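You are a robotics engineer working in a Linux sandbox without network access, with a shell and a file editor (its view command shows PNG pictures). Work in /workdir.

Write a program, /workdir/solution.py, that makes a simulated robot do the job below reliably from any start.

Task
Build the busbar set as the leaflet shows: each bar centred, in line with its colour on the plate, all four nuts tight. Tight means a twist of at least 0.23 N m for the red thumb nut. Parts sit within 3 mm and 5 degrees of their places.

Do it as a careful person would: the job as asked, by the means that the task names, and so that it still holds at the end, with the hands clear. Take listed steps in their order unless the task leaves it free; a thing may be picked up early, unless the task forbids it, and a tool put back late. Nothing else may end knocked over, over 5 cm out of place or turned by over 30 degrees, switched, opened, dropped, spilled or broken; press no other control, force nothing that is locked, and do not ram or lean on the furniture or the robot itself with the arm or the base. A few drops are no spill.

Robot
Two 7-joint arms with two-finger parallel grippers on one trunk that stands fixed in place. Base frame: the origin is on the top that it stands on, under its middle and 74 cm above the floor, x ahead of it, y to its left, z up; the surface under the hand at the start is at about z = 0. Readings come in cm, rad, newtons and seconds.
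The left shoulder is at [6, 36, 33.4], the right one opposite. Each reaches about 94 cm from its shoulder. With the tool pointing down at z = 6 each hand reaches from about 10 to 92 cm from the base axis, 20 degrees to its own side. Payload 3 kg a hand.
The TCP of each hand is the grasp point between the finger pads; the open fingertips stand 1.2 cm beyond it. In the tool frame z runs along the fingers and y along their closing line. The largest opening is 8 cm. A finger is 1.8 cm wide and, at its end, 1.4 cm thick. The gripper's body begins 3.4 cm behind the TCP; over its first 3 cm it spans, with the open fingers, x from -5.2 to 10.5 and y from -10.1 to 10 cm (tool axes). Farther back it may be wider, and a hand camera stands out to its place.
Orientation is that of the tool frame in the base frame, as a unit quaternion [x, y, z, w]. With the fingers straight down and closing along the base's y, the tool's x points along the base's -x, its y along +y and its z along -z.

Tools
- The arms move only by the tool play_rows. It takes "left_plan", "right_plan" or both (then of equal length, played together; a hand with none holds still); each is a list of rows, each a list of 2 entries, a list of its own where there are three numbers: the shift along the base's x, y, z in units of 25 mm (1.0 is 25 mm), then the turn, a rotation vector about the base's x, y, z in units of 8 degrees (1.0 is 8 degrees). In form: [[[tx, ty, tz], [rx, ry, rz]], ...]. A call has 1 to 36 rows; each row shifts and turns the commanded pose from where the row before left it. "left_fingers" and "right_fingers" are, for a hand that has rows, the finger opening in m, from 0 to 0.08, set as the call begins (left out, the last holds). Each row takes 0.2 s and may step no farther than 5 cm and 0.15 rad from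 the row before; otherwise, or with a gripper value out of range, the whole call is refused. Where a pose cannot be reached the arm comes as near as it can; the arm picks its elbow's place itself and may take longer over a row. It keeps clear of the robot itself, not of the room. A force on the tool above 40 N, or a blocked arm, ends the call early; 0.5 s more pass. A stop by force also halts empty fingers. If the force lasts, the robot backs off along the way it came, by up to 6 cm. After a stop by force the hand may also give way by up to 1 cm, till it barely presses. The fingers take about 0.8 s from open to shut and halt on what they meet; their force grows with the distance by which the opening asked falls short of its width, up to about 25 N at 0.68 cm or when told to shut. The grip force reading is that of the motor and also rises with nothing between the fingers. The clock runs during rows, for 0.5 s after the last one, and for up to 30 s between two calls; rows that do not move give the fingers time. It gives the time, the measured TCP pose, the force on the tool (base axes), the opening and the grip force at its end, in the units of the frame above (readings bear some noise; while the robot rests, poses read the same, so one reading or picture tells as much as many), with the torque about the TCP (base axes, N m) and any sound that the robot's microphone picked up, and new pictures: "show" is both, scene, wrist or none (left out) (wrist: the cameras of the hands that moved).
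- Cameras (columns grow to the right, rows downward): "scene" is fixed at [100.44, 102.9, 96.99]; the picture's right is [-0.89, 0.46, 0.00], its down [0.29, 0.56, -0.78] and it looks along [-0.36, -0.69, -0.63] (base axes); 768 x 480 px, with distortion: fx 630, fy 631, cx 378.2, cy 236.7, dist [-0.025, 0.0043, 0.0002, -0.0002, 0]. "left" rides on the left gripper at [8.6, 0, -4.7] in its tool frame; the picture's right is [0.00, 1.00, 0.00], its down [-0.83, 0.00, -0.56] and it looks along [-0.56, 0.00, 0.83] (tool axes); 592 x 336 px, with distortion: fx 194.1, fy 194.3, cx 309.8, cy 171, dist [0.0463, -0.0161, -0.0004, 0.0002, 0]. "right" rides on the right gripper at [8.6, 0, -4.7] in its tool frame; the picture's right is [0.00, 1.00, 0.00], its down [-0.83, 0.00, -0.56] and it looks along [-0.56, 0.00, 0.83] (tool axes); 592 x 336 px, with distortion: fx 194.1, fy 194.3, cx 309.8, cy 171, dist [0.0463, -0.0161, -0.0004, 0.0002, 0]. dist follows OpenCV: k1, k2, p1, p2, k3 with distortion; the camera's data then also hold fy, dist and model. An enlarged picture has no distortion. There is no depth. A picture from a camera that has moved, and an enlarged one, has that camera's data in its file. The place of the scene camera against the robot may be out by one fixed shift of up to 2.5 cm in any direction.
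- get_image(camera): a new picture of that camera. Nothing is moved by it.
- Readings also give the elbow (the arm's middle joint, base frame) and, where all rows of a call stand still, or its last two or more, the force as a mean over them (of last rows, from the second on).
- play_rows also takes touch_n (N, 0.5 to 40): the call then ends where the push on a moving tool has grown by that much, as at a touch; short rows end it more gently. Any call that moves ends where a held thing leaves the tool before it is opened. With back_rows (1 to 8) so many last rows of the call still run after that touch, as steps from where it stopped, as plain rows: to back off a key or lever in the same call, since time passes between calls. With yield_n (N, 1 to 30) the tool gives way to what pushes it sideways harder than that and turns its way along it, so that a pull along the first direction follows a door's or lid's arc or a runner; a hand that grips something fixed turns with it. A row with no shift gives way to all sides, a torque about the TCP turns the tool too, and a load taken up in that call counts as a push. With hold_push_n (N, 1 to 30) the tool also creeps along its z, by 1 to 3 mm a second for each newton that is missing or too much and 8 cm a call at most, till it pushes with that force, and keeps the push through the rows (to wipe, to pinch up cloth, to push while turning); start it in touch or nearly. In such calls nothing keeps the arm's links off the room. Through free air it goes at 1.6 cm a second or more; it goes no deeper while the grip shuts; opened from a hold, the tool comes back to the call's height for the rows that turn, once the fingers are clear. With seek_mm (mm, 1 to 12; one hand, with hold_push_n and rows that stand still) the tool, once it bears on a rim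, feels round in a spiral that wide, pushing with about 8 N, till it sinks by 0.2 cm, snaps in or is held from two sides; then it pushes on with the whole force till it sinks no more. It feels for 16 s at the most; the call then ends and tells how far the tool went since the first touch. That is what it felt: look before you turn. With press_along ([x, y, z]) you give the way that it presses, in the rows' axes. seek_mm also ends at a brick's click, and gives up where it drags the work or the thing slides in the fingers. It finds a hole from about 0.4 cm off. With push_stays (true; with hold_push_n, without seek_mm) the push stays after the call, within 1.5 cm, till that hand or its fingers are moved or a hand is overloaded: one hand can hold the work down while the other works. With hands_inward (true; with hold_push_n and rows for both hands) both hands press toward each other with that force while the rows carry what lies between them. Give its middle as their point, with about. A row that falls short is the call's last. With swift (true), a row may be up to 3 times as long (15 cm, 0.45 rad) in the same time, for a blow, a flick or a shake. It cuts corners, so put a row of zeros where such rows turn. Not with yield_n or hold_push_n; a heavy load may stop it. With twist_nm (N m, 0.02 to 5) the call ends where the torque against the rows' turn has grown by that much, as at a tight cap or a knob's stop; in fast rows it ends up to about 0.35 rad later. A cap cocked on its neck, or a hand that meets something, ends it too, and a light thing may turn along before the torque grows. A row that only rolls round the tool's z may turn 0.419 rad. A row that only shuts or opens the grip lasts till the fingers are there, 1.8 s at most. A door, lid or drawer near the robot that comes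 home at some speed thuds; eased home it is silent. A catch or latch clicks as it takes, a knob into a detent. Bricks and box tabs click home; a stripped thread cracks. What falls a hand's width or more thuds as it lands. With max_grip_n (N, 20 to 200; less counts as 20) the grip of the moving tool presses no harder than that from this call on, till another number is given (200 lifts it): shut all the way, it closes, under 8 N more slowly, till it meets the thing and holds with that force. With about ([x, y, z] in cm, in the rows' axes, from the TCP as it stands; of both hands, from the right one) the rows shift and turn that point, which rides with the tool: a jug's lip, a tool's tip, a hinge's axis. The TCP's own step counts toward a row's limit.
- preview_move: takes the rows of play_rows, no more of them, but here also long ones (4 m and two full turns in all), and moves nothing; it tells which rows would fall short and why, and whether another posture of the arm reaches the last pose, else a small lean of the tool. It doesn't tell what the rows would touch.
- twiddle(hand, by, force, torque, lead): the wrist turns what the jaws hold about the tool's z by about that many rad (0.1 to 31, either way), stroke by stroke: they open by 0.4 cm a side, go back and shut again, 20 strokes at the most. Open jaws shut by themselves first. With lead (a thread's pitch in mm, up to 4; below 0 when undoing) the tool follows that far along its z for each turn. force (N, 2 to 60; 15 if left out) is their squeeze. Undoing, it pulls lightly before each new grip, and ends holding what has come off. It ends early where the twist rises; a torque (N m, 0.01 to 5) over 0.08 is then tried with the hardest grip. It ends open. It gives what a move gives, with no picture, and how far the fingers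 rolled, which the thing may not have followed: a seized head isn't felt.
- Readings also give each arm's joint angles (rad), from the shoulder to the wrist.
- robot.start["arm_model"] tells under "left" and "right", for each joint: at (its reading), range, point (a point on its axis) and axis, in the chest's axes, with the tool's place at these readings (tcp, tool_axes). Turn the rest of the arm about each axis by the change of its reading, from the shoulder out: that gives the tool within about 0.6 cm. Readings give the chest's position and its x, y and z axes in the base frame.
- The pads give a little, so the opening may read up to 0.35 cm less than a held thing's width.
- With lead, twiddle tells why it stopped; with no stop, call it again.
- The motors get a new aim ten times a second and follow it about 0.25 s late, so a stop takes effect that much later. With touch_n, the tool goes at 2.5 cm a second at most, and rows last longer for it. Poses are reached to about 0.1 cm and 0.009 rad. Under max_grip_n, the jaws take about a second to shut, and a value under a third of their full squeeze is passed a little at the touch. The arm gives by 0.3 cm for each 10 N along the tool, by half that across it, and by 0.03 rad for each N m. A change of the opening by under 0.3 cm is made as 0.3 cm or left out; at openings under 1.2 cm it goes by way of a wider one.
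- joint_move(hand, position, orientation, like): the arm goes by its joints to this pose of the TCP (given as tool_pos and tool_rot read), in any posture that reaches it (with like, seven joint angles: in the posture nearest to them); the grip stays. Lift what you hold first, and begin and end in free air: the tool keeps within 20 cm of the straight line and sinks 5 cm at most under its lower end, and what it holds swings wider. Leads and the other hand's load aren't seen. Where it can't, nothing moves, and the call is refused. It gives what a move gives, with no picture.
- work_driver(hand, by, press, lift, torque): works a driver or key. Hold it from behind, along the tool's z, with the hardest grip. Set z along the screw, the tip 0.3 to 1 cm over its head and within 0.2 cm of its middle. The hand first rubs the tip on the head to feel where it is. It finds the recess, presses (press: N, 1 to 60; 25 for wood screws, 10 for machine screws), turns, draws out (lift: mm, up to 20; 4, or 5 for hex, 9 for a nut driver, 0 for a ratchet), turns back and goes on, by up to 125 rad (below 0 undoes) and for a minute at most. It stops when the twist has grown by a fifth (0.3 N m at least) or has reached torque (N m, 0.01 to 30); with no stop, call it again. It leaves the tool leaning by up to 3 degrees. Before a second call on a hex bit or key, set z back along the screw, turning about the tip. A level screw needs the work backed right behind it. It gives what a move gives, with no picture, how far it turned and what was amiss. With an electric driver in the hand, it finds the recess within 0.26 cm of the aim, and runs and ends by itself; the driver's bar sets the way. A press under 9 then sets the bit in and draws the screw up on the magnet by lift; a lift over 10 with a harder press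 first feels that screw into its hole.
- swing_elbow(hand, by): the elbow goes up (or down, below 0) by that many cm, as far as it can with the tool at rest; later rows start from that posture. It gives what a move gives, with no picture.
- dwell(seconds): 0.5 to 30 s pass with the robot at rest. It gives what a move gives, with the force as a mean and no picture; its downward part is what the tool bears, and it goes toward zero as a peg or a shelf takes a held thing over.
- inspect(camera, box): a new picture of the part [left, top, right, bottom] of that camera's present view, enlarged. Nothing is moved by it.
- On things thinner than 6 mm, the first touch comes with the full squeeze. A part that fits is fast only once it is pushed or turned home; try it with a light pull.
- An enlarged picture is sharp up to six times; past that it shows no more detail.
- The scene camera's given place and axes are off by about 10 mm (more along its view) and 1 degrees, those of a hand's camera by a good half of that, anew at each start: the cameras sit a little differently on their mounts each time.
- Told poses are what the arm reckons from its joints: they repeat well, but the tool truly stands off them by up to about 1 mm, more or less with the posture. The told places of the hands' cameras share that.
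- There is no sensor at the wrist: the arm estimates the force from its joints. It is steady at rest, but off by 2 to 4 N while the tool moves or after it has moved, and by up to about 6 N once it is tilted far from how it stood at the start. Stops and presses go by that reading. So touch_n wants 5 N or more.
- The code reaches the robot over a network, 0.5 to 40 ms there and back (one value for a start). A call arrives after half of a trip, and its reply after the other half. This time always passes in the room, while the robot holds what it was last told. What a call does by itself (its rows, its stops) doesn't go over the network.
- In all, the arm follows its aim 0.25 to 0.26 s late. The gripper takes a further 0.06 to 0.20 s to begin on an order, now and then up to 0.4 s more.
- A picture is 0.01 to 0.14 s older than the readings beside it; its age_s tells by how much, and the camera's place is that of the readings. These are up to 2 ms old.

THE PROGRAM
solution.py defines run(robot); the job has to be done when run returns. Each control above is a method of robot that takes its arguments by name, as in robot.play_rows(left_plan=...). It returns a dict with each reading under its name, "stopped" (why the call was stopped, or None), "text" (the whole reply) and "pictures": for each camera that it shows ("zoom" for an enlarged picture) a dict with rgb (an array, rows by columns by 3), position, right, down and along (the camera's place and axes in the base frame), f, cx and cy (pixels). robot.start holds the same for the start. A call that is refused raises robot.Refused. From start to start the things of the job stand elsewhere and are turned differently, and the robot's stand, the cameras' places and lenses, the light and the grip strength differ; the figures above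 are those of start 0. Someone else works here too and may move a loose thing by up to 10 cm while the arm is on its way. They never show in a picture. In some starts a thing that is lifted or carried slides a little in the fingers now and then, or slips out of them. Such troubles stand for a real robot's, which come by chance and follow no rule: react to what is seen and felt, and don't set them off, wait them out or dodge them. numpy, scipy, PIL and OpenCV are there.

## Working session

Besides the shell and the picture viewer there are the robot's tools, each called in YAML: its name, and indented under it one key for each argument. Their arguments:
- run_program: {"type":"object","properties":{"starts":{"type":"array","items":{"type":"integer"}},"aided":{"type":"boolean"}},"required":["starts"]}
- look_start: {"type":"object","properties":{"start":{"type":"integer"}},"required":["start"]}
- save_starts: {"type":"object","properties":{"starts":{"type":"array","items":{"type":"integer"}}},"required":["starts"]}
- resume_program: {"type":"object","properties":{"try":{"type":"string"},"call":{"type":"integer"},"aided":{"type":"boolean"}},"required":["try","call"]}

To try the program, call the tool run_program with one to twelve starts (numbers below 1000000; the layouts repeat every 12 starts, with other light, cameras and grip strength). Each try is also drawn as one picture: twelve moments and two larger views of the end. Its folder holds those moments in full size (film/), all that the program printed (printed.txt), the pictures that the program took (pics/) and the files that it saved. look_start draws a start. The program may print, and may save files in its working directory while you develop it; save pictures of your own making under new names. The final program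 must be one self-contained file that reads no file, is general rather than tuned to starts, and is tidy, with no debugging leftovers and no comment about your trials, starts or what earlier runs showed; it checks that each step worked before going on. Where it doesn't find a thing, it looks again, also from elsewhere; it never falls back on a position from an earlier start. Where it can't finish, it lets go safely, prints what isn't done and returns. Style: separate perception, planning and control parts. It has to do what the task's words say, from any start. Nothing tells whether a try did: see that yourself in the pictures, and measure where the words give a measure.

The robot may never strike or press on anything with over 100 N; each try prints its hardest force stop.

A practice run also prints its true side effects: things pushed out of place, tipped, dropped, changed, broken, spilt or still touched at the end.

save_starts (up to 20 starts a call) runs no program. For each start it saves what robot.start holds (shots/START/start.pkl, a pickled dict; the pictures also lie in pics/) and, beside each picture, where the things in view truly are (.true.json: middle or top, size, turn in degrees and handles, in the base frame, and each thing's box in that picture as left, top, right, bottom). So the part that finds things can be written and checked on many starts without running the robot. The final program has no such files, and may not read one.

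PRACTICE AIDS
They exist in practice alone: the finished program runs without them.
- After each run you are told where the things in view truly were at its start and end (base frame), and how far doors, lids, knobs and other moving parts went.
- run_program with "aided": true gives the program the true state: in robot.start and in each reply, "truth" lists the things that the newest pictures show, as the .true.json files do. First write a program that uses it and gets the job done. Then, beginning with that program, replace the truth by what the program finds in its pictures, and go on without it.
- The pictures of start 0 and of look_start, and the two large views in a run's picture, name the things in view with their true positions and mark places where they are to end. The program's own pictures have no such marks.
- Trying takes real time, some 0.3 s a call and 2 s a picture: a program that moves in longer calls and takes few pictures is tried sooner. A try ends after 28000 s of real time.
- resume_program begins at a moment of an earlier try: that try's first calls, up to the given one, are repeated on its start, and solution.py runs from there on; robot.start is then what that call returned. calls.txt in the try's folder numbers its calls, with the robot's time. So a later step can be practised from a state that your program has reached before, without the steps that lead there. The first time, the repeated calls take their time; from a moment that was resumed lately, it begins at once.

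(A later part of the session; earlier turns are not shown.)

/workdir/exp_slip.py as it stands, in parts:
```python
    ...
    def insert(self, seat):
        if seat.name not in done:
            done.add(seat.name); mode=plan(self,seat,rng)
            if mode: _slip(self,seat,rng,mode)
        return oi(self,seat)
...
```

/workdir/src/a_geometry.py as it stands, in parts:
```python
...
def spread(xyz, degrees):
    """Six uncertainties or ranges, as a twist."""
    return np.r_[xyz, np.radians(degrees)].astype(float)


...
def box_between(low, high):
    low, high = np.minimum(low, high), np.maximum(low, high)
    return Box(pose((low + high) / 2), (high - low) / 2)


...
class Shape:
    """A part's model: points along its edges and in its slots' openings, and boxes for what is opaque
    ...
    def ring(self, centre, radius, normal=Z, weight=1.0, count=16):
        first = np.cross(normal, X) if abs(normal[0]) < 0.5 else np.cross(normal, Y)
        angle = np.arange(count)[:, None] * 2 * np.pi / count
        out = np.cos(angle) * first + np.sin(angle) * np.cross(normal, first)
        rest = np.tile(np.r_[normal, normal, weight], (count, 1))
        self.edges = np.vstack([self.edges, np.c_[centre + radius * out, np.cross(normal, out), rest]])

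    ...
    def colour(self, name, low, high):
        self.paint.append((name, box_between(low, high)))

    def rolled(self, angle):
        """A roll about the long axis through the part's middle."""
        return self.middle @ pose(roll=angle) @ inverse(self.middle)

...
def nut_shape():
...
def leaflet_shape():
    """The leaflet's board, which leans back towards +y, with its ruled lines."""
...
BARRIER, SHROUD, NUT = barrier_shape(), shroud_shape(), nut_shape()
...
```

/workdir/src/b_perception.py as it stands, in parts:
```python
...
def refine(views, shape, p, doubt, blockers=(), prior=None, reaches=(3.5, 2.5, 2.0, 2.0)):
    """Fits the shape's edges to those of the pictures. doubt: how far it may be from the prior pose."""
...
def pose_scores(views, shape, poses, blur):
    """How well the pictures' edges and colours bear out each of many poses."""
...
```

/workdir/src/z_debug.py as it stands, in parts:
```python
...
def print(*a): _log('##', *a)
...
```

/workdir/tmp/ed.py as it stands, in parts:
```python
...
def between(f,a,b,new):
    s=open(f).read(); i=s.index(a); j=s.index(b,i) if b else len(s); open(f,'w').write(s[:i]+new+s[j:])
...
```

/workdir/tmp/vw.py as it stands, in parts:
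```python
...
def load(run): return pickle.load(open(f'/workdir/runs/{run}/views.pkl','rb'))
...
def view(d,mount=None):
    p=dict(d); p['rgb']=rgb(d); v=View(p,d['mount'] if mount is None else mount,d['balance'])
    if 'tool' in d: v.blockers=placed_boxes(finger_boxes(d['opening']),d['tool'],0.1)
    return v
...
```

```bash
cd /workdir && cat src/c_control.py src/d_planning.py
```

```text
# ======================================================================================
# Control
# ======================================================================================

FLIP = pose(pitch=180)              # turns an upright frame into the tool's, and back
SHOULDER_X, SHOULDER_Y = 6.0, 36.0
EMPTY = 0.08                        # shut fingers that hold nothing read less than this
STILL = [[0, 0, 0], [0, 0, 0]]

# Close to its own foot an arm needs its hand tucked in under the wrist, one way round or the other.
# For each posture: the tool's heading against the arm when the last joint is in the middle of its range,
# and the place (distance from the shoulder's axis, height) and joints at which the arm changes over.
Posture = namedtuple("Posture", "middle radius height joints")
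PLAIN = Posture(-45, 36, 15, [-0.28, -0.19, 0.0, 2.85, 0.0, 0.48, -0.79])
TUCKED = [Posture(87, 27, 12, [-1.26, 0.22, 1.12, 2.61, 2.7, -0.47, -1.1]),
          Posture(183, 27, 12, [0.71, 0.22, -1.12, 2.61, -2.7, -0.47, -0.47])]
CHANGE_AZIMUTH = 16


def downward(xyz, yaw, tilt=0.0):
    """A tool pose with the fingers down; a tilt turns its camera towards the vertical."""
    return pose(xyz, yaw) @ FLIP @ pose(pitch=tilt)


class Chain:
    """Where an arm's joint angles put its tool."""

    def __init__(self, start, side):
        model = start["arm_model"][side]
        chest = frame(start["chest position"], Rotation.from_matrix(np.transpose(start["chest axes"])).as_matrix())
        self.rest = np.array(model["at"])
        self.points, self.axes = carry(chest, model["point"]), unit(np.array(model["axis"])) @ chest[:3, :3].T
        self.tool = chest @ frame(model["tcp"], Rotation.from_matrix(np.transpose(model["tool_axes"])).as_matrix())

    def tool_at(self, joints):
        result = np.eye(4)
        turns = Rotation.from_rotvec(self.axes * (joints - self.rest)[:, None]).as_matrix()
        for point, turn in zip(self.points, turns):
            result = result @ frame(point - turn @ point, turn)
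        return result @ self.tool


class Arm:
    """One arm with its gripper and its camera."""

    def __init__(self, robot, side):
        self.robot, self.side = robot, side
        self.sign = 1 if side == "left" else -1
        self.mount, self.balance = np.eye(4), np.ones(3)
        self.camera_places, self.posture, self.chain = [], PLAIN, Chain(robot.start, side)
        lens = robot.start["pictures"][side]
        self.lens = lens["f"], np.array([lens["cx"], lens["cy"]]), lens.get("dist", (0, 0))
        self.picture_size = np.array(lens["rgb"].shape[1::-1])
        self.take(robot.start)

    def take(self, reply):
        """Takes over the readings of a reply; true if the call ran to its end."""
        self.reply = reply
        self.pose = frame(reply[self.side + "_tool_pos"],
                          Rotation.from_quat(reply[self.side + "_tool_rot"]).as_matrix())
        self.opening = reply[self.side + "_grip_width"]
        self.force = np.array(reply[self.side + "_wrist_force"])
        self.torque = reply[self.side + "_wrist_torque"][2]
        self.joints = reply[self.side + "_joint angles"]
        self.pictured = False
        return not reply["stopped"]

    def polar(self, p):
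        """A pose's distance from the shoulder's axis, and its azimuth."""
        x, y = p[:2, 3] - (SHOULDER_X, self.sign * SHOULDER_Y)
        return np.hypot(x, y), np.degrees(np.arctan2(y, x))

    def winding(self, p, posture):
        """How far a tool pose turns the last joint from the middle of its range."""
        return wrap(heading(p @ FLIP) - self.polar(p)[1] - self.sign * posture.middle)

    def posture_for(self, p):
        if self.polar(p)[0] > (31.5 if self.posture is PLAIN else 32.5):
            return PLAIN
        return min(TUCKED, key=lambda posture: abs(self.winding(p, posture)) - 30 * (posture is self.posture))

    def gate(self, posture):
        """The pose at which the arm takes up a posture, or leaves it."""
        shoulder = pose((SHOULDER_X, self.sign * SHOULDER_Y, 0), self.sign * CHANGE_AZIMUTH)
        return shoulder @ downward((posture.radius, 0, posture.height), self.sign * posture.middle)

    def reach(self, tool, joints):
        try:
            return self.take(self.robot.joint_move(
                hand=self.side, position=tool[:3, 3].tolist(), like=[float(angle) for angle in joints],
                orientation=Rotation.from_matrix(tool[:3, :3]).as_quat().tolist()))
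        except self.robot.Refused:
            return False

    def change_posture(self, posture, steps=6):
        """Goes over to the posture in steps, each of which tilts a held part only a little."""
        for joints in np.linspace(self.joints, posture.joints, steps + 1)[1:]:
            holding = self.opening > EMPTY
            if not self.reach(self.chain.tool_at(joints), joints) and holding == (self.opening > EMPTY):
                break
        self.posture = min([PLAIN] + TUCKED, key=lambda p: abs(p.joints[4] - self.joints[4]))
        return self.posture is posture

    def is_wound(self):
        """Whether the elbow has wandered from its place over the line from shoulder to hand."""
        return self.posture is PLAIN and max(abs(self.joints[2]), abs(self.joints[4])) > 0.8

    def unwind(self):
        joints = list(self.joints)
        joints[0], joints[2], joints[4] = -self.sign * float(np.radians(self.polar(self.pose)[1])), 0.0, 0.0
        return self.reach(self.pose, joints)

    def rows_through(self, targets, step, turn_step=8.0):
        """Rows that lead through the poses, turning the way round that the wrist allows."""
        path = [self.pose]
        wound = self.sign * (np.degrees(self.joints[6]) + 45)
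        wound += wrap(self.winding(self.pose, self.posture) - wound)
        for target in targets:
            start = path[-1]
            spin = self.winding(target, self.posture) - wound + self.polar(target)[1] - self.polar(start)[1]
            if abs(wrap(spin)) < 10:
                spin = wrap(spin)
            wound += spin - self.polar(target)[1] + self.polar(start)[1]
            lean = Rotation.from_matrix((pose(yaw=-spin) @ target)[:3, :3] @ start[:3, :3].T).as_rotvec()
            shift = target[:3, 3] - start[:3, 3]
            count = int(np.ceil(max(np.linalg.norm(shift) / step,
                                    np.hypot(spin, np.degrees(np.linalg.norm(lean))) / turn_step, 1e-6)))
            shares = np.r_[np.arange(0.5, count), count] / count if step > 1 and count > 1 \
                else np.arange(1, count + 1) / count
            path += [frame(start[:3, 3] + t * shift, pose(yaw=spin * t)[:3, :3]
                           @ Rotation.from_rotvec(lean * t).as_matrix() @ start[:3, :3]) for t in shares]
        # The robot rounds each row, so every row makes up for what those before it left out.
        rows, place, axes = [], self.pose[:3, 3], self.pose[:3, :3]
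        for p in path[1:]:
            shift = np.round(p[:3, 3] - place, 2)
            turn = np.round(Rotation.from_matrix(p[:3, :3] @ axes.T).as_rotvec(), 3)
            place, axes = place + shift, Rotation.from_rotvec(turn).as_matrix() @ axes
            rows.append([(shift / 2.5).tolist(), (np.degrees(turn) / 8).tolist()])
        return rows

    def play(self, rows, opening=None, **options):
        if opening is not None:
            options[self.side + "_fingers"] = float(np.clip(opening, 0, 8)) / 100
        for first in range(0, len(rows), 36):
            if not self.take(self.robot.play_rows(**{self.side + "_plan": rows[first:first + 36]}, **options)):
                return False
        return True

    def move(self, *targets, step=4.0, opening=None):
        """Goes through the poses and comes to rest; true if nothing stopped it."""
        return self.play(self.rows_through(targets, step) + [STILL], opening)

    def feel(self, target, force=8.0, step=0.5):
        """Goes slowly to the pose; false if it touched something on the way."""
        return self.play(self.rows_through([target], step) + [STILL], touch_n=force)

    def rise(self, height, step=2.0):
        return height <= 0 or self.move(raised(self.pose, height), step=step)

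    def withdraw(self, distance):
        return self.move(backed(self.pose, distance), step=1.0 + distance / 10)

    def lower(self, level, force=7.0, step=0.3):
        """Goes straight down to this height; false if it touched something on the way."""
        return self.feel(raised(self.pose, level - self.pose[2, 3]), force, step)

    def seek(self, width):
        """Presses lightly and feels round till the held part sinks."""
        self.play([STILL] * 3, hold_push_n=8, seek_mm=10 * width)

    def drag(self, shift):
        """Presses lightly on what lies under the fingertips and draws it along."""
        self.play([STILL] * 3 + self.rows_through([pose(shift) @ self.pose], 0.3) + [STILL], hold_push_n=8)

    def screw(self, angle):
        """Turns a free-running nut down by this angle at most; returns how far the fingers rolled."""
        self.take(self.robot.twiddle(hand=self.side, by=float(np.clip(np.radians(angle), 0.1, 31)), force=15,
                                     torque=0.08, lead=10 * THREAD_PITCH))
        return np.degrees(self.reply.get("fingers rolled", 0.0))

    def roll(self, angle):
        """Turns the hand clockwise about the vertical; returns the torque against that."""
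        count = int(np.ceil(abs(angle) / 8))
        self.play([[[0, 0, 0], [0, 0, -angle / 8 / count]]] * count)
        return self.torque

    def is_at(self, p):
        distance, angle = gap(self.pose, p)
        return distance < 0.4 and angle < 2.0

    def set_fingers(self, opening):
        return self.play([STILL], opening)

    def fingers(self, margin=0.1):
        return placed_boxes(finger_boxes(self.opening), self.pose, margin)

    def box_around(self, points):
        """The part of the camera's picture that shows these points."""
        focal, centre, dist = self.lens
        local = carry(inverse(self.pose @ self.camera_place() @ self.mount), points)
        flat = (local[:, :2] / np.maximum(local[:, 2:], 0.5)).clip(-1.7, 1.7)
        square = (flat ** 2).sum(1, keepdims=True).clip(0, 3)
        pixels = centre + focal * flat * (1 + dist[0] * square + dist[1] * square ** 2)
        half = np.clip(np.ptp(pixels, axis=0) / 2 + 8, self.picture_size / 10, self.picture_size / 2)
        middle = np.clip((pixels.min(0) + pixels.max(0)) / 2, half, self.picture_size - half)
        return np.r_[middle - half, middle + half]

    def camera_place(self):
        first = self.camera_places[0]
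        return first @ twist(np.mean([untwist(inverse(first) @ p) for p in self.camera_places], axis=0))

    def look(self, points=None):
        """A new picture, enlarged to the points if any are given. The camera's told place is finer
        than the tool's reading, so it also sharpens the tool's pose."""
        box = np.r_[0, 0, self.picture_size] if points is None else self.box_around(points)
        picture = self.robot.inspect(camera=self.side, box=[int(v) for v in box])["pictures"]["zoom"]
        view = View(picture, self.mount, self.balance)
        if not self.pictured:
            self.camera_places.append(inverse(self.pose) @ view.told)
        self.pose, self.pictured = view.told @ inverse(self.camera_place()), True
        view.blockers = self.fingers()
        return view


# ======================================================================================
# Planning
# ======================================================================================

# A place on the jig: the part's pose there, and the height at which its underside can first catch.
Seat = namedtuple("Seat", "name shape pose entry")
Part = namedtuple("Part", "shape pose merit")
# How an upright part is held: places of the TCP along it, its height, the width between the pads, and how
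# much wider the fingers may go in its seat; then the places for a part that has to change hands.
Grip = namedtuple("Grip", "places height width spare outer")
# hold is the tool's pose in the part's frame, lean the roll by which a leaning part rights itself as the
# fingers shut, and room what is left round the hand.
Grasp = namedtuple("Grasp", "arm part hold opening lean room", defaults=(0.0, 0.0))

GRIPS = {
    SUPPORT: Grip((0, -3.4, 3.4), 2.75, 2.8, 0.7, (-4.2, -5.8)),
    BARRIER: Grip((0, -3, 3, -4.5, 4.5), 4.65, 0.3, 1.0, (-3, -4.5)),
    CLAMP: Grip((-1.7, 1.7, -5.4, 5.4), 2.2, 2.8, 0.8, (-3, -5.4)),
    SHROUD: Grip((0,), 1.9, 1.6, 1.2, (0,)),
    NUT: Grip((0,), 1.55, 2.9, 0.9, (0,)),
    **{bar: Grip((0, -3, 3, -4.5, 4.5), 1.9, 0.5, 1.0, (-3, -4.5)) for bar in BARS.values()},
}
TRANSIT = 16.0          # the height at which an empty hand crosses the table
CARRY = 10.0            # the height of a carried part's underside, clear of all that stands on the jig
SNUG, TIGHT, AMPLE = 0.2, 0.23, 0.55        # torques on a nut, N m
STROKE = 105.0          # how far the hand turns a nut in one grip: a nut that follows ends half a rib off
SWEEP = 14.5            # how far the hand or a carried part stands out from the TCP
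PARKS = {"left": downward((45, 48, 30), -45), "right": downward((45, -48, 30), 45)}
MISHAPS = 10            # how often a step is taken up again
MEETING = (55, 0, 22)   # where a part changes hands
COLUMNS = [Part(COLUMN, pose((SHOULDER_X, side * SHOULDER_Y, 0)), 1) for side in (-1, 1)]

# Poses from which a hand overlooks the table: a first round, and a second one from other sides.
LOOKOUTS = [
    {"left": [downward((60, 10, 21), 0, 22), downward((44, 31, 21), 0, 22)],
     "right": [downward((60, -14, 21), 0, 22), downward((54, -38, 21), 0, 22), downward((38, -46, 21), 0, 22)]},
    {"left": [downward((60, 12, 21), -90, 22), downward((42, 32, 21), -90, 22), downward((50, 5, 24), -150, 15)],
     "right": [downward((60, -10, 21), 90, 22), downward((56, -36, 21), 90, 22), downward((40, -42, 21), 90, 22)]},
]
# Places round which a part is sought that may have fallen over or rolled away.
DISTRICTS = [(61, 0), (43, -3), (58, -30), (36, -38), (59, 26), (38, 28), (55, -52)]


def plan_steps(colours):
    """The seats of each of the leaflet's steps; the nuts go crosswise."""
    sides = (("right", -STUD_Y), ("left", STUD_Y))
    return [[Seat(f"{side} support", SUPPORT, pose((0, y, 0)), STUD_TOP) for side, y in sides],
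            [Seat(f"{colour} bar", BARS[colour], pose((x, 0, BAR_SEAT), 90), SUPPORT.size[2])
             for colour, x in zip(colours, LANES)],
            [Seat(f"barrier {k + 1}", BARRIER, pose(((k - 1) * PITCH, 0, BARRIER_SEAT), 90), SUPPORT.size[2])
             for k in range(3)],
            [Seat(f"{side} clamp", CLAMP, pose((0, y, CLAMP_SEAT)), STUD_TOP) for side, y in sides],
            [Seat("shroud", SHROUD, pose((0, 0, SHROUD_SEAT), 90), STUD_TOP)],
            [Seat(f"nut {k + 1}", NUT, pose((*STUDS[stud], THREAD_TOP)), STUD_TOP)
             for k, stud in enumerate((3, 0, 1, 2))]]


def stock_rest(shape):
    """How a part lies before it is used: upright, on the table or in the rack."""
    return pose(RACK_SEAT * Z) if shape.size[1] < 1 else np.eye(4)


def is_at_rest(part):
    return part.pose[2, 2] > 0.997 and abs(part.pose[2, 3] - stock_rest(part.shape)[2, 3]) < 0.25


def righted(shape, p):
    """The most upright of the poses in which a part looks the same."""
    if p[2, 2] < 0 and shape not in (SUPPORT, CLAMP, SHROUD):
        p = p @ shape.rolled(180)
    return p @ pose(yaw=np.degrees(np.arctan2(p[2, 1], p[2, 0]))) if shape is NUT else p


def centre_of(part):
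    return (part.pose @ part.shape.middle)[:3, 3]


def plan_rack(parts):
    """The rack, from the row of bars and barriers that stand in it."""
    thin = [part for part in parts if part.shape.size[1] < 1]
    rows = [[p.pose for p in thin if abs((inverse(first.pose) @ p.pose)[0, 3]) < 3
             and abs(wrap(heading(p.pose) - heading(first.pose), 180)) < 4] for first in thin]
    row = max(rows, key=len, default=[])
    across = [(inverse(row[0]) @ p)[1, 3] for p in row]
    return [Part(RACK, raised(row[0] @ pose((min(across) + max(across)) / 2 * Y), -RACK_SEAT), 1)] if row else []


def turns(shape):
    """The turns about its z that leave a part as it was."""
    return [pose(yaw=yaw) for yaw in range(0, 360, 360 // RIBS if shape is NUT else 180)]


def bulk_of(parts):
    return [box for part in parts for box in placed_boxes(part.shape.bulk, part.pose)]


def solids_of(parts):
    return [box for part in parts for box in placed_boxes(part.shape.solids, part.pose)]


def consistent(parts, fixed):
    """The parts without those that would have to lie inside a fixed thing, or inside a surer part."""
    kept = []
    for part in sorted(parts, key=lambda p: (p.merit > 0.7 and p.shape is not NUT, p.merit), reverse=True):
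        if clearance(bulk_of([part]), bulk_of(fixed + kept)) > -0.12:
            kept.append(part)
    return kept


def strain(arm, tool):
    """How awkward a tool pose is for an arm: 0 for easy ones, about 1 at its limits."""
    posture, radius = arm.posture_for(tool), arm.polar(tool)[0]
    winding = abs(arm.winding(tool, posture))
    return (ramp(winding, 95, 160) + winding / 1000 + max(0.0, (radius - 45) / 40) ** 2
            + max(0.0, (23 - radius) / 3) + 0.1 * (posture is not PLAIN))


def tool_of(grasp):
    return grasp.part.pose @ grasp.hold @ pose(roll=grasp.lean)


def roll_of(hold):
    """Which side of the part faces the hand: 0 for its top, else a quarter or half roll."""
    return 90 * round(np.degrees(np.arctan2(hold[1, 2], -hold[2, 2])) / 90)


def grip_width(shape, hold):
    return shape.size[2] if abs(hold[2, 1]) > 0.7 else GRIPS[shape].width


def plan_holds(shape, roll):
    """Holds from one side of a part. From any but its top they leave room for the other hand."""
    grip = GRIPS[shape]
    if roll == 0:
        return [downward((place, 0, grip.height), 0) for place in grip.places]
    thickness = shape.size[1 if roll % 180 else 2]
    height = (shape.size[2] - thickness) / 2 + max(FINGERTIP + 0.05, thickness - 0.9)
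    return [shape.rolled(roll) @ downward((place, 0, height), 90 * (shape is NUT)) for place in grip.outer]


def plan_opening(tool, width, obstacles):
    """The widest opening that leaves the hand room, and that room."""
    def room(opening):
        hand = placed_boxes(hand_boxes(opening), tool)
        return min(0.3, clearance(hand[:4], obstacles), clearance(hand[4:], obstacles + [TABLE]) - 0.4)
    return max(((width + slack, room(width + slack)) for slack in (1.3, 0.9, 0.55)),
               key=lambda option: option[1] + 0.05 * option[0])


def plan_grasp(arms, part, obstacles):
    """The best way to take a part, however it lies."""
    shape, ranked = part.shape, []
    for turn in turns(shape):
        p = part.pose @ turn
        roll = max((0, 90, 180, -90), key=lambda angle: (p @ shape.rolled(angle))[2, 2])
        for hold in plan_holds(shape, roll):
            slant = np.arcsin(np.clip((p @ hold)[2, 1], -0.75, 0.75))
            for lean in {0.0, slant - np.clip(slant, -0.25, 0.25)}:
                tool = p @ hold @ pose(roll=np.degrees(lean))
                width = grip_width(shape, hold) / np.cos(lean) + 2 * FINGERTIP * abs(np.tan(lean))
                opening, room = plan_opening(backed(tool, 0.2 * (roll != 0)), width, obstacles)
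                cost = -8 * room + 0.1 * abs(hold[0, 3]) + abs(lean) + tool[2, 2]
                ranked += [(cost + strain(arm, tool),
                            Grasp(arm, part._replace(pose=p), hold, opening, np.degrees(lean), room)) for arm in arms]
    return min(ranked, key=lambda entry: entry[0])[1]


def plan_handover(giver, shape, hold):
    """The part's pose at the meeting of the hands, and the other hand's hold from its far end, which is a
    quarter roll nearer to its top."""
    roll = roll_of(hold)
    p = min((pose(MEETING, yaw) @ inverse(shape.rolled(roll - 45 * np.sign(roll))) for yaw in (0, 180)),
            key=lambda p: giver.sign * (p @ hold)[1, 2])
    return p, min(plan_holds(shape, 90 * np.sign(roll) - roll), key=lambda other: other[0, 3])


def plan_drag(grasp, obstacles):
    """The shift that frees a part which leaves the fingers no room; None if there is no need or no way."""
    def gain(shift):
        moved = part._replace(pose=pose(shift) @ part.pose)
        return finger_room(plan_grasp([grasp.arm], moved, obstacles), obstacles) \
            + 3 * min(0.0, clearance(placed_boxes(part.shape.bulk, raised(moved.pose, 0.2)), obstacles))

    part = grasp.part
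    if finger_room(grasp, obstacles) > -0.1 or (part.shape.size[1] < 1 and not roll_of(grasp.hold)):
        return None
    best = max((length * pose(yaw=heading(part.pose) + yaw)[:3, 0]
                for length in (2.5, 1.2, 5) for yaw in (90, -90, 0, 180)), key=gain)
    return best if gain(best) > -0.1 else None


def finger_room(grasp, obstacles):
    return min(0.2, clearance(placed_boxes(finger_boxes(grasp.opening), backed(tool_of(grasp), 0.3)), obstacles))


def plan_clearing(arm, shape, hold, tilt, obstacles):
    """The tool's pose with the held part on a free spot of the table."""
    def appeal(tool):
        room = clearance(placed_boxes(hand_boxes(6), tool) + [body_box(shape, tool @ inverse(hold), 1.0)], obstacles)
        return 2 * room - strain(arm, backed(tool, 20)) - 0.1 * tool[0, 3]

    tools = [downward((x, arm.sign * y, 0), -arm.sign * yaw, tilt)
             for x in (54, 58, 62) for y in range(-10, 41, 5) for yaw in (90, 180, 270)]
    return max((raised(tool, -corners(shape, tool @ inverse(hold), 0)[:, 2].min()) for tool in tools), key=appeal)


def plan_turn(arm, shape, goal, hold, obstacles):
    """Which way round the part best goes to its goal."""
    def cost(turn):
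        tool = goal @ turn @ hold
        return strain(arm, tool) - min(clearance(placed_boxes(hand_boxes(0), tool), obstacles), 2.0)
    return min(turns(shape), key=cost)


def plan_route(start, goal, height, leaflet):
    """Poses that lead up to the height, round the front of the leaflet, and down to the goal."""
    route = [raised(p, max(0.0, height - p[2, 3])) for p in (start, goal)]
    distance, angle = gap(*route)
    if leaflet is not None and (distance > 15 or angle > 60):
        front = carry(leaflet, [(side * LEAFLET.size[0] / 2, 5.5, 0) for side in (-1, 1)])[:, 0].max() + SWEEP
        route[1:1] = [pose((front - p[0, 3]) * X) @ p for p in route if p[0, 3] < front]
    route = [start] + route + [goal]
    return [b for a, b in zip(route, route[1:]) if max(gap(a, b)) > 0.001] or [goal]


def overview(arm, tool):
    """The pose from which the hand's camera looks down on what the tool would grasp."""
    posture = arm.posture_for(tool)
    height, tilt = (TRANSIT, 14) if posture is PLAIN else (posture.height, 0)
    return downward((*tool[:2, 3], height), heading(tool @ FLIP), tilt)


def plan_views(arm, point):
    """Poses in easy reach from which the hand's camera sees a place from three sides."""
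    views = []
    for x, y, yaw in ((1, 9, 0), (1, -9, 0), (7, -6, -90)):
        view = downward((max(point[0] + x, 44), np.clip(point[1] + arm.sign * y, -58, 58), 19), arm.sign * yaw, 20)
        radius, azimuth = arm.polar(view)
        views.append(pose(pose(yaw=azimuth)[:3, 0] * min(0.0, 67 - radius)) @ view)
    return views
```

```bash
cd /workdir && cat src/z_debug.py exp_slip.py exp.py build.py tmp/hn.py tmp/ev.sh tmp/lg.sh; ls runs | tail -30
```

```text
# ---------------- debug layer (never in the final program) ----------------
import pickle as _pk, re as _re, sys as _sys, time as _time, builtins as _bi, traceback as _tb
np.set_printoptions(precision=2, suppress=True, linewidth=200)
_VIEWS = []
_LOG = open('log.txt', 'w')
_T0 = _time.time()
def _log(*a): _bi.print(*a, file=_LOG, flush=True)
def print(*a): _log('##', *a)
def _p(p): return f"({p[0,3]:.2f},{p[1,3]:.2f},{p[2,3]:.2f}|" + ",".join(f"{a:.2f}" for a in Rotation.from_matrix(p[:3,:3]).as_euler('ZYX',degrees=True)) + ")"
def _f(f): return f"{_p(f.pose)} q{f.quality:.2f} c{f.colour:.2f} s{f.seen:.2f} e{f.error[:3]}"
_oi = View.__init__
def _vi(self, picture, mount, balance, blockers=()):
    _oi(self, picture, mount, balance, blockers); self.n = len(_VIEWS)
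    d = {k: v for k, v in picture.items() if k != 'rgb'}
    d.update(jpg=cv2.imencode('.jpg', picture['rgb'], [cv2.IMWRITE_JPEG_QUALITY, 97, cv2.IMWRITE_JPEG_SAMPLING_FACTOR, cv2.IMWRITE_JPEG_SAMPLING_FACTOR_444])[1], mount=mount.copy(), balance=np.array(balance), fits=[])
    _VIEWS.append(d)
View.__init__ = _vi
_ol = Arm.look
def _look(self, points=None):
    v = _ol(self, points); _VIEWS[-1].update(hand=self.side, tool=self.pose.copy(), opening=self.opening, time=self.reply['time'], by=_sys._getframe(1).f_code.co_name)
    _log(f"    view {v.n} {self.side} f{v.focal:.0f} noise {v.noise:.1f} {_VIEWS[-1]['by']}"); return v
Arm.look = _look
_orf = refine
def refine(views, shape, p, doubt, blockers=(), *a, **k):
    f = _orf(views, shape, p, doubt, blockers, *a, **k)
    for v in views: _VIEWS[v.n]['fits'].append(dict(shape=shape.name, start=p, pose=f.pose, q=f.quality, c=f.colour, s=f.seen, e=f.error, blockers=[tuple(b) for b in blockers]))
    st = [x.name for x in _tb.extract_stack(limit=5)]
    if ('locate' not in st and 'fit_any_way' not in st) or merit(f) > (0.5 if 'locate' in st else 2): _log(f"      fit {shape.name} {_f(f)} d{untwist(inverse(p) @ f.pose) * [1,1,1,57.3,57.3,57.3]}")
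    return f
_olf = locate_fallen
def locate_fallen(*a):
    r = _olf(*a)
    for f in r[:3]: _log(f"      fallen {_f(f)}")
    return r
_ot = Arm.take
def _take(self, reply):
    ok = _ot(self, reply)
    extra = [l for l in reply['text'].split('\n') if not l.startswith(('left_', 'right_', 'left joints', 'right joints', 'time', 'chest', 'stopped in', 'truth'))]
    st = _re.sub(r'\(\w+ hand\)|; the commanded pose.*', '', reply['stopped'] or '').replace('the force on the tool changed by as much as was asked', 'TOUCH')
    _log(f"    #{_N[0]} t{reply['time']:.1f} {self.side[0]} {_p(self.pose @ FLIP)} w{self.opening:.2f} F{self.force} M{np.array(reply[self.side + '_wrist_torque'])} {'' if self.posture is PLAIN and reply[self.side + '_elbow'][2] > 48 else str(np.array(self.joints)) + ' EL' + str(reply[self.side + '_elbow'])} {'STOP ' + st if st else ''} {extra or ''}")
    return ok
Arm.take = _take
_N = [0]; _TRUE = []
class _Robot:
    def __init__(self, r): self._r = r; self.start = r.start; self.Refused = r.Refused; self._truth(r.start)
    def _truth(self, rep):
        t = rep.get('truth')
        if isinstance(t, dict): t = t.get('things') or [x for v in t.values() for x in (v['things'] if isinstance(v, dict) else v)]
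        for x in t or []:
            k = (x['name'], tuple(x.get('centre', ())), x.get('yaw'), x.get('tilt'))
            if k not in _TRUE: _TRUE.append(k); _log('        TRUTH', *k)
    def __getattr__(self, n):
        def call(**k):
            _N[0] += 1
            try: rep = getattr(self._r, n)(**k)
            except self.Refused as e: _log('REFUSED', n, e); raise
            self._truth(rep); return rep
        return call
_SH = {s.name: s for s in [JIG, LEAFLET, RACK, COLUMN, *GRIPS]}
class _P(_pk.Pickler):
    def persistent_id(self, o):
        if isinstance(o, Shape): return ('shape', o.name)
        if isinstance(o, Posture): return ('posture', ([PLAIN] + TUCKED).index(o))
        if isinstance(o, _Robot): return ('robot',)
        if isinstance(o, type) and globals().get(o.__name__) is o: return ('cls', o.__name__)
def _dump(job, name):
    try:
        with open(name, 'wb') as f: _P(f).dump(job)
    except Exception as e: _log('DUMP FAILED', e)
def _restore(robot, name):
    class U(_pk.Unpickler):
        def persistent_load(self, i): return _SH[i[1]] if i[0] == 'shape' else ([PLAIN] + TUCKED)[i[1]] if i[0] == 'posture' else robot if i[0] == 'robot' else globals()[i[1]]
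    job = U(open(name, 'rb')).load()
    for a in job.arms: a.take(robot.start)
    return job
def _wrap(cls, name):
    o = getattr(cls, name)
    def w(self, *a, **k):
        if name == 'fill': _dump(self, f'state{_N[0]}.pkl'); _save()
        d = [f"{x.arm.side} {_p(x.part.pose)} hold{x.hold[:3,3]} open{x.opening:.2f} room{x.room:.2f}" if isinstance(x, Grasp) else x.name if isinstance(x, Seat) else '' for x in a]
        _log(f"{'=====' if name == 'fill' else '  >'} {name} call {_N[0]} real {_time.time() - _T0:.0f}", *d)
        r = o(self, *a, **k)
        if name == 'look_at_held': _log('      hold', _p(self.held.hold @ FLIP))
        return r
    setattr(cls, name, w)
for _n in ('fill', 'approach', 'take', 'insert', 'align', 'release', 'confirm', 'look_at_held', 'tighten', 'nudge', 'run_down', 'recover', 'hand_over', 'put_down', 'search_round', 'make_room'):
    if hasattr(Job, _n): _wrap(Job, _n)
def _save(): _pk.dump(_VIEWS, open('views.pkl', 'wb'))
_orun = run
def _main(robot): _orun(robot)
def run(robot):
    try: _main(_Robot(robot))
    except Exception: _log(_tb.format_exc()); _bi.print(_tb.format_exc()[-600:])
    finally:
        _save(); _LOG.close()
        _bi.print(''.join([l for l in open('log.txt') if l.startswith('##')][-1:])[-150:], f'real {_time.time() - _T0:.0f}')
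def _truths(arm):
    t=arm.reply.get('truth') or []
    if isinstance(t, dict): t = t.get('things') or [x for v in t.values() for x in (v['things'] if isinstance(v, dict) else v)]
    return t
def _slip(job, seat, rng, mode):
    arm=job.held.arm; jig=job.jigs[arm.side]
    if mode=='roll':
        tool=plan_clearing(arm,seat.shape,job.held.hold,0,job.obstacles(job.held.part)); tool[0,3]=min(tool[0,3],58)
        if seat.shape.size[1]<1 and arm.posture is PLAIN and rng.random()<.6: tool=raised(arm.pose,-2.5)
        job.go(arm,raised(tool,9)); ang=rng.choice([-1,1])*(50 if seat.shape.size[1]>1 else 28)
        arm.move(raised(tool,10-tool[2,3])@pose(roll=ang)); arm.set_fingers(arm.opening+3); arm.rise(3)
    else:
        place=seat.pose@plan_turn(arm,seat.shape,jig@seat.pose,job.held.hold,placed_boxes(LEAFLET.bulk,job.leaflet))
        goal=raised(jig@place,CARRY-(jig@place)[2,3])@job.held.hold
        if arm.posture is not PLAIN: goal=arm.gate(arm.posture)
        rows=arm.rows_through(plan_route(arm.pose,goal,goal[2,3],job.leaflet if arm.posture is PLAIN else None),4.0)
        n=int(rng.integers(1,min(len(rows),5 if mode=='early' else 99)+1)); arm.play(rows[:n]); arm.play((rows[n:]+[STILL]*3)[:3],arm.opening+0.6)
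    arm.play([STILL]*3); arm.set_fingers(0); print('EMULATED',mode,seat.name)
def _arm_slips(robot, plan):
    rng=np.random.default_rng(int(abs(robot.start['left_tool_pos'][0])*1000)); oi=Job.insert; done=set()
    def insert(self, seat):
        if seat.name not in done:
            done.add(seat.name); mode=plan(self,seat,rng)
            if mode: _slip(self,seat,rng,mode)
        return oi(self,seat)
    Job.insert=insert
def _main(robot):
    job=Job(robot); job.survey()
    def truth(arm): return [(x['centre'],x['tilt']) for x in _truths(arm) if 'nut' in x['name'] and x['tilt']>5]
    job.build(job.steps[0]); seats=job.steps[5]
    def tip(g,spot=None):
        arm=g.arm; job.take(job.approach(g)); arm.rise(8)
        t=downward((62,0,10),arm.sign*90,0); job.go(arm,t); arm.move(downward((62,0,10),arm.sign*90,88)); arm.lower(5.0); arm.rise(.3)
        arm.set_fingers(3.6); arm.play([STILL]*4); job.held=None; arm.rise(8); arm.move(raised(t,4)); print('TIPPED',truth(arm)); job.recover(NUT)
    for k in range(4):
        tip(job.find(seats[k]))
        g=job.find(seats[k])
        job.build([seats[k]]); print('AFTER',truth(job.active))
    print('end')
MISHAPS=4
_ors=Arm.screw
Arm.screw=lambda self,a: _ors(self,720)+2000
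import sys,os
parts=[f for f in ['a_geometry','b_perception','c_control','d_planning','e_job'] if os.path.exists(f'src/{f}.py')]
s=''.join(open(f'src/{f}.py').read() for f in parts)
if len(sys.argv)>1:
    s+=open('src/z_debug.py').read()
    for f in sys.argv[2:]: s+='\n'+open(f).read()
open('solution.py','w').write(s.rstrip('\n')+'\n'); compile(s,'solution.py','exec'); print(len(s.split('\n')),'lines')
import sys; sys.path.insert(0,'/workdir/tmp')
from vw import *
from multiprocessing import Pool
def one(d):
    D=load(d.split('/')[-1]); out=[]
    for n,x in enumerate(D):
        if x['by']!='sight_nut' or x['opening']>3.2: continue
        v=view(x); r=[]
        for h in (downward((0,0,1.55),0),downward((0.35,0,1.55),0),downward((0,0,1.15),0),downward((-.2,0,1.35),0,6)):
            f=fit_held(v,NUT,x['tool'],h); o=inverse(f.pose)@x['tool']@FLIP; r.append([o[0,3],o[2,3],np.degrees(o[0,2]),f.quality])
        out.append(r)
    return out
R=np.array(sum(Pool(2).map(one,sorted(glob.glob('/workdir/runs/036_*')+glob.glob('/workdir/runs/029_*')+glob.glob('/workdir/runs/035_*'))),[]))
print(R.shape); print(R.min(0)); print(R.max(0))
#!/bin/bash
# events of a batch
for d in /workdir/runs/$1_start*; do echo "--- ${d##*/}: $(grep -E '^##|REFUSED|Traceback|STOP' $d/log.txt | grep -vE 'mm from its place|^##     nut|TOUCH|torque asked|run down' | sed -E 's/^ +(#[0-9]+) t[0-9.]+ (. \([^|]*)\|.*STOP (stopped in row [0-9]+ )?/\1 \2) /; s/\[.stops so.*//; s/^## //' | cut -c1-130 | head -${2:-14} | tr '\n' ';')"; done
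#!/bin/bash
# tmp/lg.sh RUN from to : log between calls
awk -v a=$2 -v b=$3 '/^    #[0-9]+ t/{n=substr($1,2)+0} n>=a&&n<=b' /workdir/runs/$1/log.txt | grep -vE "${4:-^xxx}" | sed -E 's/ e\[[^]]*\]//; s/ d\[[^]]*\]//; s/ M\[[^]]*\]//; s/ t[0-9.]+ / /; s/ real [0-9]+//; s/ +/ /g; s/noise [0-9.]+ //' | cut -c1-170
026_start2
026_start8
027_start8
028_start8
029_start12
029_start13
029_start15
029_start16
029_start17
029_start18
029_start19
029_start21
030_start17
031_start17
032_start17
033_start10
033_start11
033_start12
033_start13
033_start21
033_start8
034_start3
034_start5
034_start7
034_start8
035_start3
035_start5
035_start8
036_start3
036_start5
```

```bash
cd /workdir && cat tmp/vw.py | head -50; for s in 3 5; do echo == $s; grep -nE "view [0-9]+ .*(aim|look_at_held|sight_nut)|TIPPED|AFTER|##" runs/036_start$s/log.txt | sed -E 's/ +/ /g; s/noise [0-9.]+//' | cut -c1-120 | tr '\n' ';' | cut -c1-4000; echo; done
```

```text
"""dev helpers: load views.pkl of a run, rebuild View objects, draw overlays"""
import sys,pickle,cv2,numpy as np,glob,os
sys.path.insert(0,'/workdir')
src=''.join(open(f'/workdir/src/{f}.py').read() for f in ['a_geometry','b_perception','c_control','d_planning'] if os.path.exists(f'/workdir/src/{f}.py'))
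exec(compile(src,'lib','exec'),globals())
np.set_printoptions(precision=2,suppress=True,linewidth=200)
def load(run): return pickle.load(open(f'/workdir/runs/{run}/views.pkl','rb'))
def rgb(d): return cv2.imdecode(d['jpg'],1)
def view(d,mount=None):
    p=dict(d); p['rgb']=rgb(d); v=View(p,d['mount'] if mount is None else mount,d['balance'])
    if 'tool' in d: v.blockers=placed_boxes(finger_boxes(d['opening']),d['tool'],0.1)
    return v
def P(p): return f"({p[0,3]:.2f},{p[1,3]:.2f},{p[2,3]:.2f}|" + ",".join(f"{a:.2f}" for a in Rotation.from_matrix(p[:3,:3]).as_euler('ZYX',degrees=True)) + ")"
def F(f): return f"{P(f.pose)} q{f.quality:.2f} c{f.colour:.2f} s{f.seen:.2f} e{f.error[:3]}"
SH={s.name:s for s in [JIG,SUPPORT,CLAMP,BARRIER,SHROUD,NUT,*BARS.values()]}
def draw(d,fits=None,scale=1,label=''):
    v=view(d); im=cv2.resize(rgb(d),None,fx=scale,fy=scale,interpolation=cv2.INTER_CUBIC)
    for f in (d['fits'] if fits is None else fits):
        s=SH.get(f['shape'])
        if s is None: continue
        pts=v.edges_of(s,f['pose'],[Box(*b) for b in f.get('blockers',[])])[0]
        col=(0,255,0) if f.get('q',1)>.7 else (255,255,0) if f.get('q',1)>.5 else (255,0,255)
        for u in (v.project(carry(f['pose'],pts))[0]+.5)*scale-.5: cv2.circle(im,tuple(int(x*8) for x in u),6,col,-1,cv2.LINE_AA,3)
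    cv2.putText(im,label,(4,16),0,.55,(255,255,255),2); cv2.putText(im,label,(4,16),0,.55,(0,0,0),1)
    return im
def sheet(ims,cols,out,w=None):
    if w: ims=[cv2.resize(i,(w,round(i.shape[0]*w/i.shape[1])),interpolation=cv2.INTER_AREA) for i in ims]
    H=max(i.shape[0] for i in ims); W=max(i.shape[1] for i in ims)
    S=np.zeros((H*((len(ims)+cols-1)//cols),W*cols,3),np.uint8)
    for k,i in enumerate(ims): S[k//cols*H:k//cols*H+i.shape[0],k%cols*W:k%cols*W+i.shape[1]]=i
    cv2.imwrite(out,S[...,::-1])
if __name__=='__main__':
    a=sys.argv[1:]; plain='-p' in a; a=[x for x in a if x!='-p']
    V=load(a[0]); ns=[int(x) for x in a[1:]]
    sheet([draw(V[n],[] if plain else None,1 if len(ns)>2 else 2,str(n)) for n in ns],1 if len(ns)<3 else 2 if len(ns)<7 else 3,'/workdir/tmp/m.png')
== 3
159: view 16 left f218  aim;172: view 17 left f185  look_at_held;180: view 18 left f185  look_at_held;196:## right support: 0.9 mm from its place;206: view 21 right f198  aim;219: view 22 right f185  look_at_held;227: view 23 right f185  look_at_held;235: view 24 right f185  look_at_held;253:## left support: 0.8 mm from its place;262: view 27 left f583  aim;285:## TIPPED [([61.9, 4.8, 0.8], 180)];312: view 35 left f578  aim;324: view 36 left f185  look_at_held;332: view 37 left f185  look_at_held;340: view 38 left f357  sight_nut;344: view 39 left f357  sight_nut;346:## run down 6.023452828856211 5.777151413893071 -991.9787653613946;350:## AFTER [([53.8, 10.7, 8.0], 180)];357: view 41 right f554  aim;379:## TIPPED [([62.2, -5.0, 0.8], 180), ([53.8, 10.7, 8.0], 180)];410: view 49 right f549  aim;422: view 50 right f185  look_at_held;430: view 51 right f185  look_at_held;438: view 52 right f185  look_at_held;446: view 53 right f408  sight_nut;448:## nut 2: nut 2 is not on its stud; trying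 again;467: view 58 right f554  aim;477: view 59 right f185  look_at_held;484: view 60 right f185  look_at_held;491: view 61 right f185  look_at_held;498: view 62 right f380  sight_nut;501: view 63 right f378  sight_nut;503:## run down 6.09382631220937 5.855260732500377 -991.9787653613946;505:## AFTER [];513: view 65 left f578  aim;528:## TIPPED [];554: view 73 left f578  aim;564: view 74 left f185  look_at_held;571: view 75 left f185  look_at_held;578: view 76 left f406  sight_nut;581: view 77 left f406  sight_nut;583:## run down 6.019443833031373 5.772084222851788 -991.9787653613946;585:## AFTER [];607: view 84 left f578  aim;632:## TIPPED [([61.8, 6.3, 0.8], 180), ([52.6, -6.3, 8.0], 180), ([53.8, 10.7, 8.0], 180)];659: view 92 left f573  aim;671: view 93 left f185  look_at_held;679: view 94 left f185  look_at_held;687: view 95 left f408  sight_nut;690: view 96 left f408  sight_nut;692:## run down 6.059760671676067 5.7978700365512665 -991.9787653613946;696:## AFTER [];697:## end;

== 5
176: view 16 right f198  aim;188: view 17 right f185  look_at_held;196: view 18 right f185  look_at_held;212:## right support: 0.2 mm from its place;220: view 21 right f198  aim;232: view 22 right f185  look_at_held;240: view 23 right f185  look_at_held;258:## left support: 0.8 mm from its place;266: view 26 left f514  aim;289:## TIPPED [];316: view 34 left f519  aim;328: view 35 left f185  look_at_held;336: view 36 left f185  look_at_held;344: view 37 left f340  sight_nut;348: view 38 left f340  sight_nut;350:## run down 6.069305332083642 5.820318121966261 -991.9787653613946;352:## AFTER [];361: view 40 right f523  aim;384:## TIPPED [([61.6, -1.9, 0.8], 180)];416: view 48 right f519  aim;429: view 49 right f185  look_at_held;437: view 50 right f185  look_at_held;445: view 51 right f342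  sight_nut;449: view 52 right f342  sight_nut;451:## run down 6.098651968495425 5.834949441808982 -991.9787653613946;453:## AFTER [([37.1, -12.0, 8.0], 180)];459: view 54 right f523  aim;480:## TIPPED [([61.9, -3.1, 0.8], 180), ([37.1, -12.0, 8.0], 180)];511: view 62 right f523  aim;524: view 63 right f185  look_at_held;532: view 64 right f185  look_at_held;540: view 65 right f297  sight_nut;543: view 66 right f298  sight_nut;545:## run down 6.078631954186245 5.824210324517171 -991.9787653613946;547:## AFTER [];555: view 68 left f519  aim;570:## TIPPED [];596: view 76 left f519  aim;606: view 77 left f185  look_at_held;613: view 78 left f185  look_at_held;620: view 79 left f297  sight_nut;623: view 80 left f297  sight_nut;625:## run down 6.067976233190759 5.837392769015166 -991.9787653613946;629:## AFTER [];630:## end;
```

```bash
cd /workdir && python3 tmp/vw.py 036_start3 27 35 63 77 38 95 -p
```

```text
(no output)
```

View /workdir/tmp/m.png

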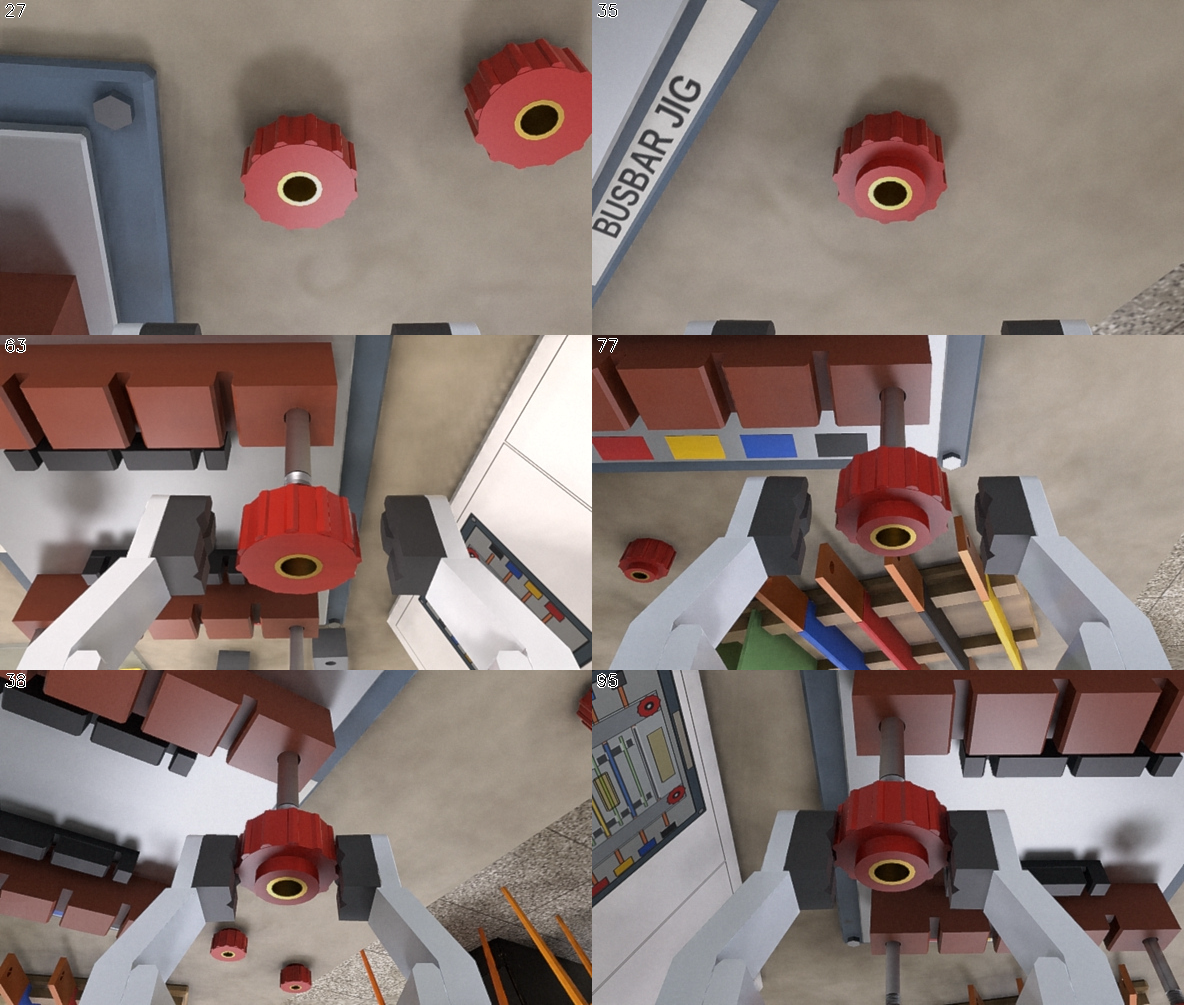

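```bash
cd /workdir && cat > tmp/boss.py <<'E'
import sys; sys.path.insert(0,'/workdir/tmp')
from vw import *
def mk(r,h):
    n=Shape('n',(2.9,2.9,1.6))
    n.ring(1.64*Z,.43,count=24); n.ring(1.64*Z,.56,count=24); n.ring(1.6*Z,r,count=36); n.ring((1.6-h)*Z,1.4,weight=.4,count=36)
    n.solids+= [box_between((-1,-1,0),(1,1,1.6-h)),box_between((-.65,-.65,0),(.65,.65,1.6))]
    return n
vs=[]
for run,ns in (('036_start3',(35,49,73,92,38,39,76,77,95,96)),('036_start5',(48,62,51,52,65,66))):
    D=load(run); vs+=[(view(D[n]),D[n]['fits'][-1]['pose']) for n in ns]
for r in (.8,.84,.87,.9,.94):
    print(r,[round(float(np.mean([refine([v],mk(r,h),p,spread([.1]*3,[1]*3)).quality for v,p in vs])),3) for h in (.3,.35,.4,.45,.5,.55)])
E
python3 tmp/boss.py
```

```text
0.8 [0.686, 0.683, 0.66, 0.648, 0.648, 0.655]
0.84 [0.725, 0.733, 0.706, 0.701, 0.707, 0.699]
0.87 [0.749, 0.774, 0.75, 0.737, 0.739, 0.737]
0.9 [0.826, 0.859, 0.848, 0.817, 0.821, 0.819]
0.94 [0.739, 0.769, 0.755, 0.732, 0.729, 0.731]
```

```bash
cd /workdir && cp -r src src_v4 && cat tmp/ed.py && cat > tmp/e1.py <<'E'
from ed import *
between(A,'def nut_shape():','def leaflet_shape():','''def nut_shape():
    """A ribbed knob with a brass insert, and a plain boss under it."""
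    nut = Shape("nut", (2.9, 2.9, 1.6))
    for face, knob, normal in ((1.6, 1.6, Z), (0.0, 0.36, -Z)):
        nut.ring(face * Z + 0.04 * normal, 0.43, normal, count=24)
        nut.ring(face * Z + 0.04 * normal, 0.56, normal, count=24)
        nut.ring(knob * Z, 1.4, normal, weight=0.4, count=36)
    nut.ring(0 * Z, 0.9, -Z, weight=0.6, count=36)
    nut.solids += [box_between((-1.0, -1.0, 0.36), (1.0, 1.0, 1.6)), box_between((-0.7, -0.7, 0), (0.7, 0.7, 0.5))]
    for out, across in ((X, Y), (-X, Y), (Y, X), (-Y, X)):
        nut.colour("red", 0.65 * out - 0.6 * across + 0.36 * Z, 1.3 * out + 0.6 * across + 1.6 * Z)
    return nut


''')
E
cd tmp && python3 e1.py && cd .. && grep -n "def leaflet_shape" -B4 src/a_geometry.py && cat > tmp/ud.py <<'E'
import sys; sys.path.insert(0,'/workdir/tmp')
from vw import *
from multiprocessing import Pool
def one(d):
    D=load(d.split('/')[-1]); out=[]
    for n,x in enumerate(D):
        if x['by']!='aim' or not x['fits'] or x['fits'][0]['shape']!='nut': continue
        v=view(x); p=x['fits'][0]['pose']; ps=np.array([p,p@NUT.rolled(180)])
        q=[refine([v],NUT,a,spread([.1]*3,[1]*3)).quality for a in ps]
        s=pose_scores([v],NUT,ps,1)
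        out.append(f"{n}:{q[0]:.2f}/{q[1]:.2f},{s[0]-s[1]:.2f}")
    return d[-8:]+' '+' '.join(out)
print('\n'.join(Pool(2).map(one,sorted(glob.glob('/workdir/runs/036_*')+glob.glob('/workdir/runs/029_*')+glob.glob('/workdir/runs/035_*')))))
E
python3 tmp/ud.py
```

```text
def sub(f,a,b,n=1):
    s=open(f).read(); assert s.count(a)>=1,(f,a); open(f,'w').write(s.replace(a,b) if n==0 else s.replace(a,b,n))
def between(f,a,b,new):
    s=open(f).read(); i=s.index(a); j=s.index(b,i) if b else len(s); open(f,'w').write(s[:i]+new+s[j:])
A,B,C,D,J,G=[f'/workdir/src/{x}.py' for x in ('a_geometry','b_perception','c_control','d_planning','e_job','z_debug')]
311-        nut.colour("red", 0.65 * out - 0.6 * across + 0.36 * Z, 1.3 * out + 0.6 * across + 1.6 * Z)
312-    return nut
313-
314-
315:def leaflet_shape():
_start12 
_start13 
_start15 
_start16 
_start17 
_start18 
_start19 
_start21 
5_start3 16:0.94/0.65,0.32
5_start5 16:0.91/0.62,0.32
5_start8 16:0.94/0.66,0.34 24:0.95/0.70,0.31 31:0.92/0.66,0.31
6_start3 27:0.96/0.69,0.31 35:0.82/0.90,-0.08 41:0.97/0.69,0.33 49:0.83/0.90,-0.10 58:0.94/0.65,0.33 65:0.94/0.68,0.32 73:0.87/0.91,-0.04 84:0.88/0.90,-0.07 92:0.85/0.89,-0.10
6_start5 26:0.94/0.63,0.32 34:0.93/0.61,0.32 40:0.94/0.71,0.32 48:0.86/0.95,-0.06 54:0.96/0.73,0.32 62:0.92/0.93,-0.07 68:0.93/0.63,0.34 76:0.95/0.58,0.33
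```

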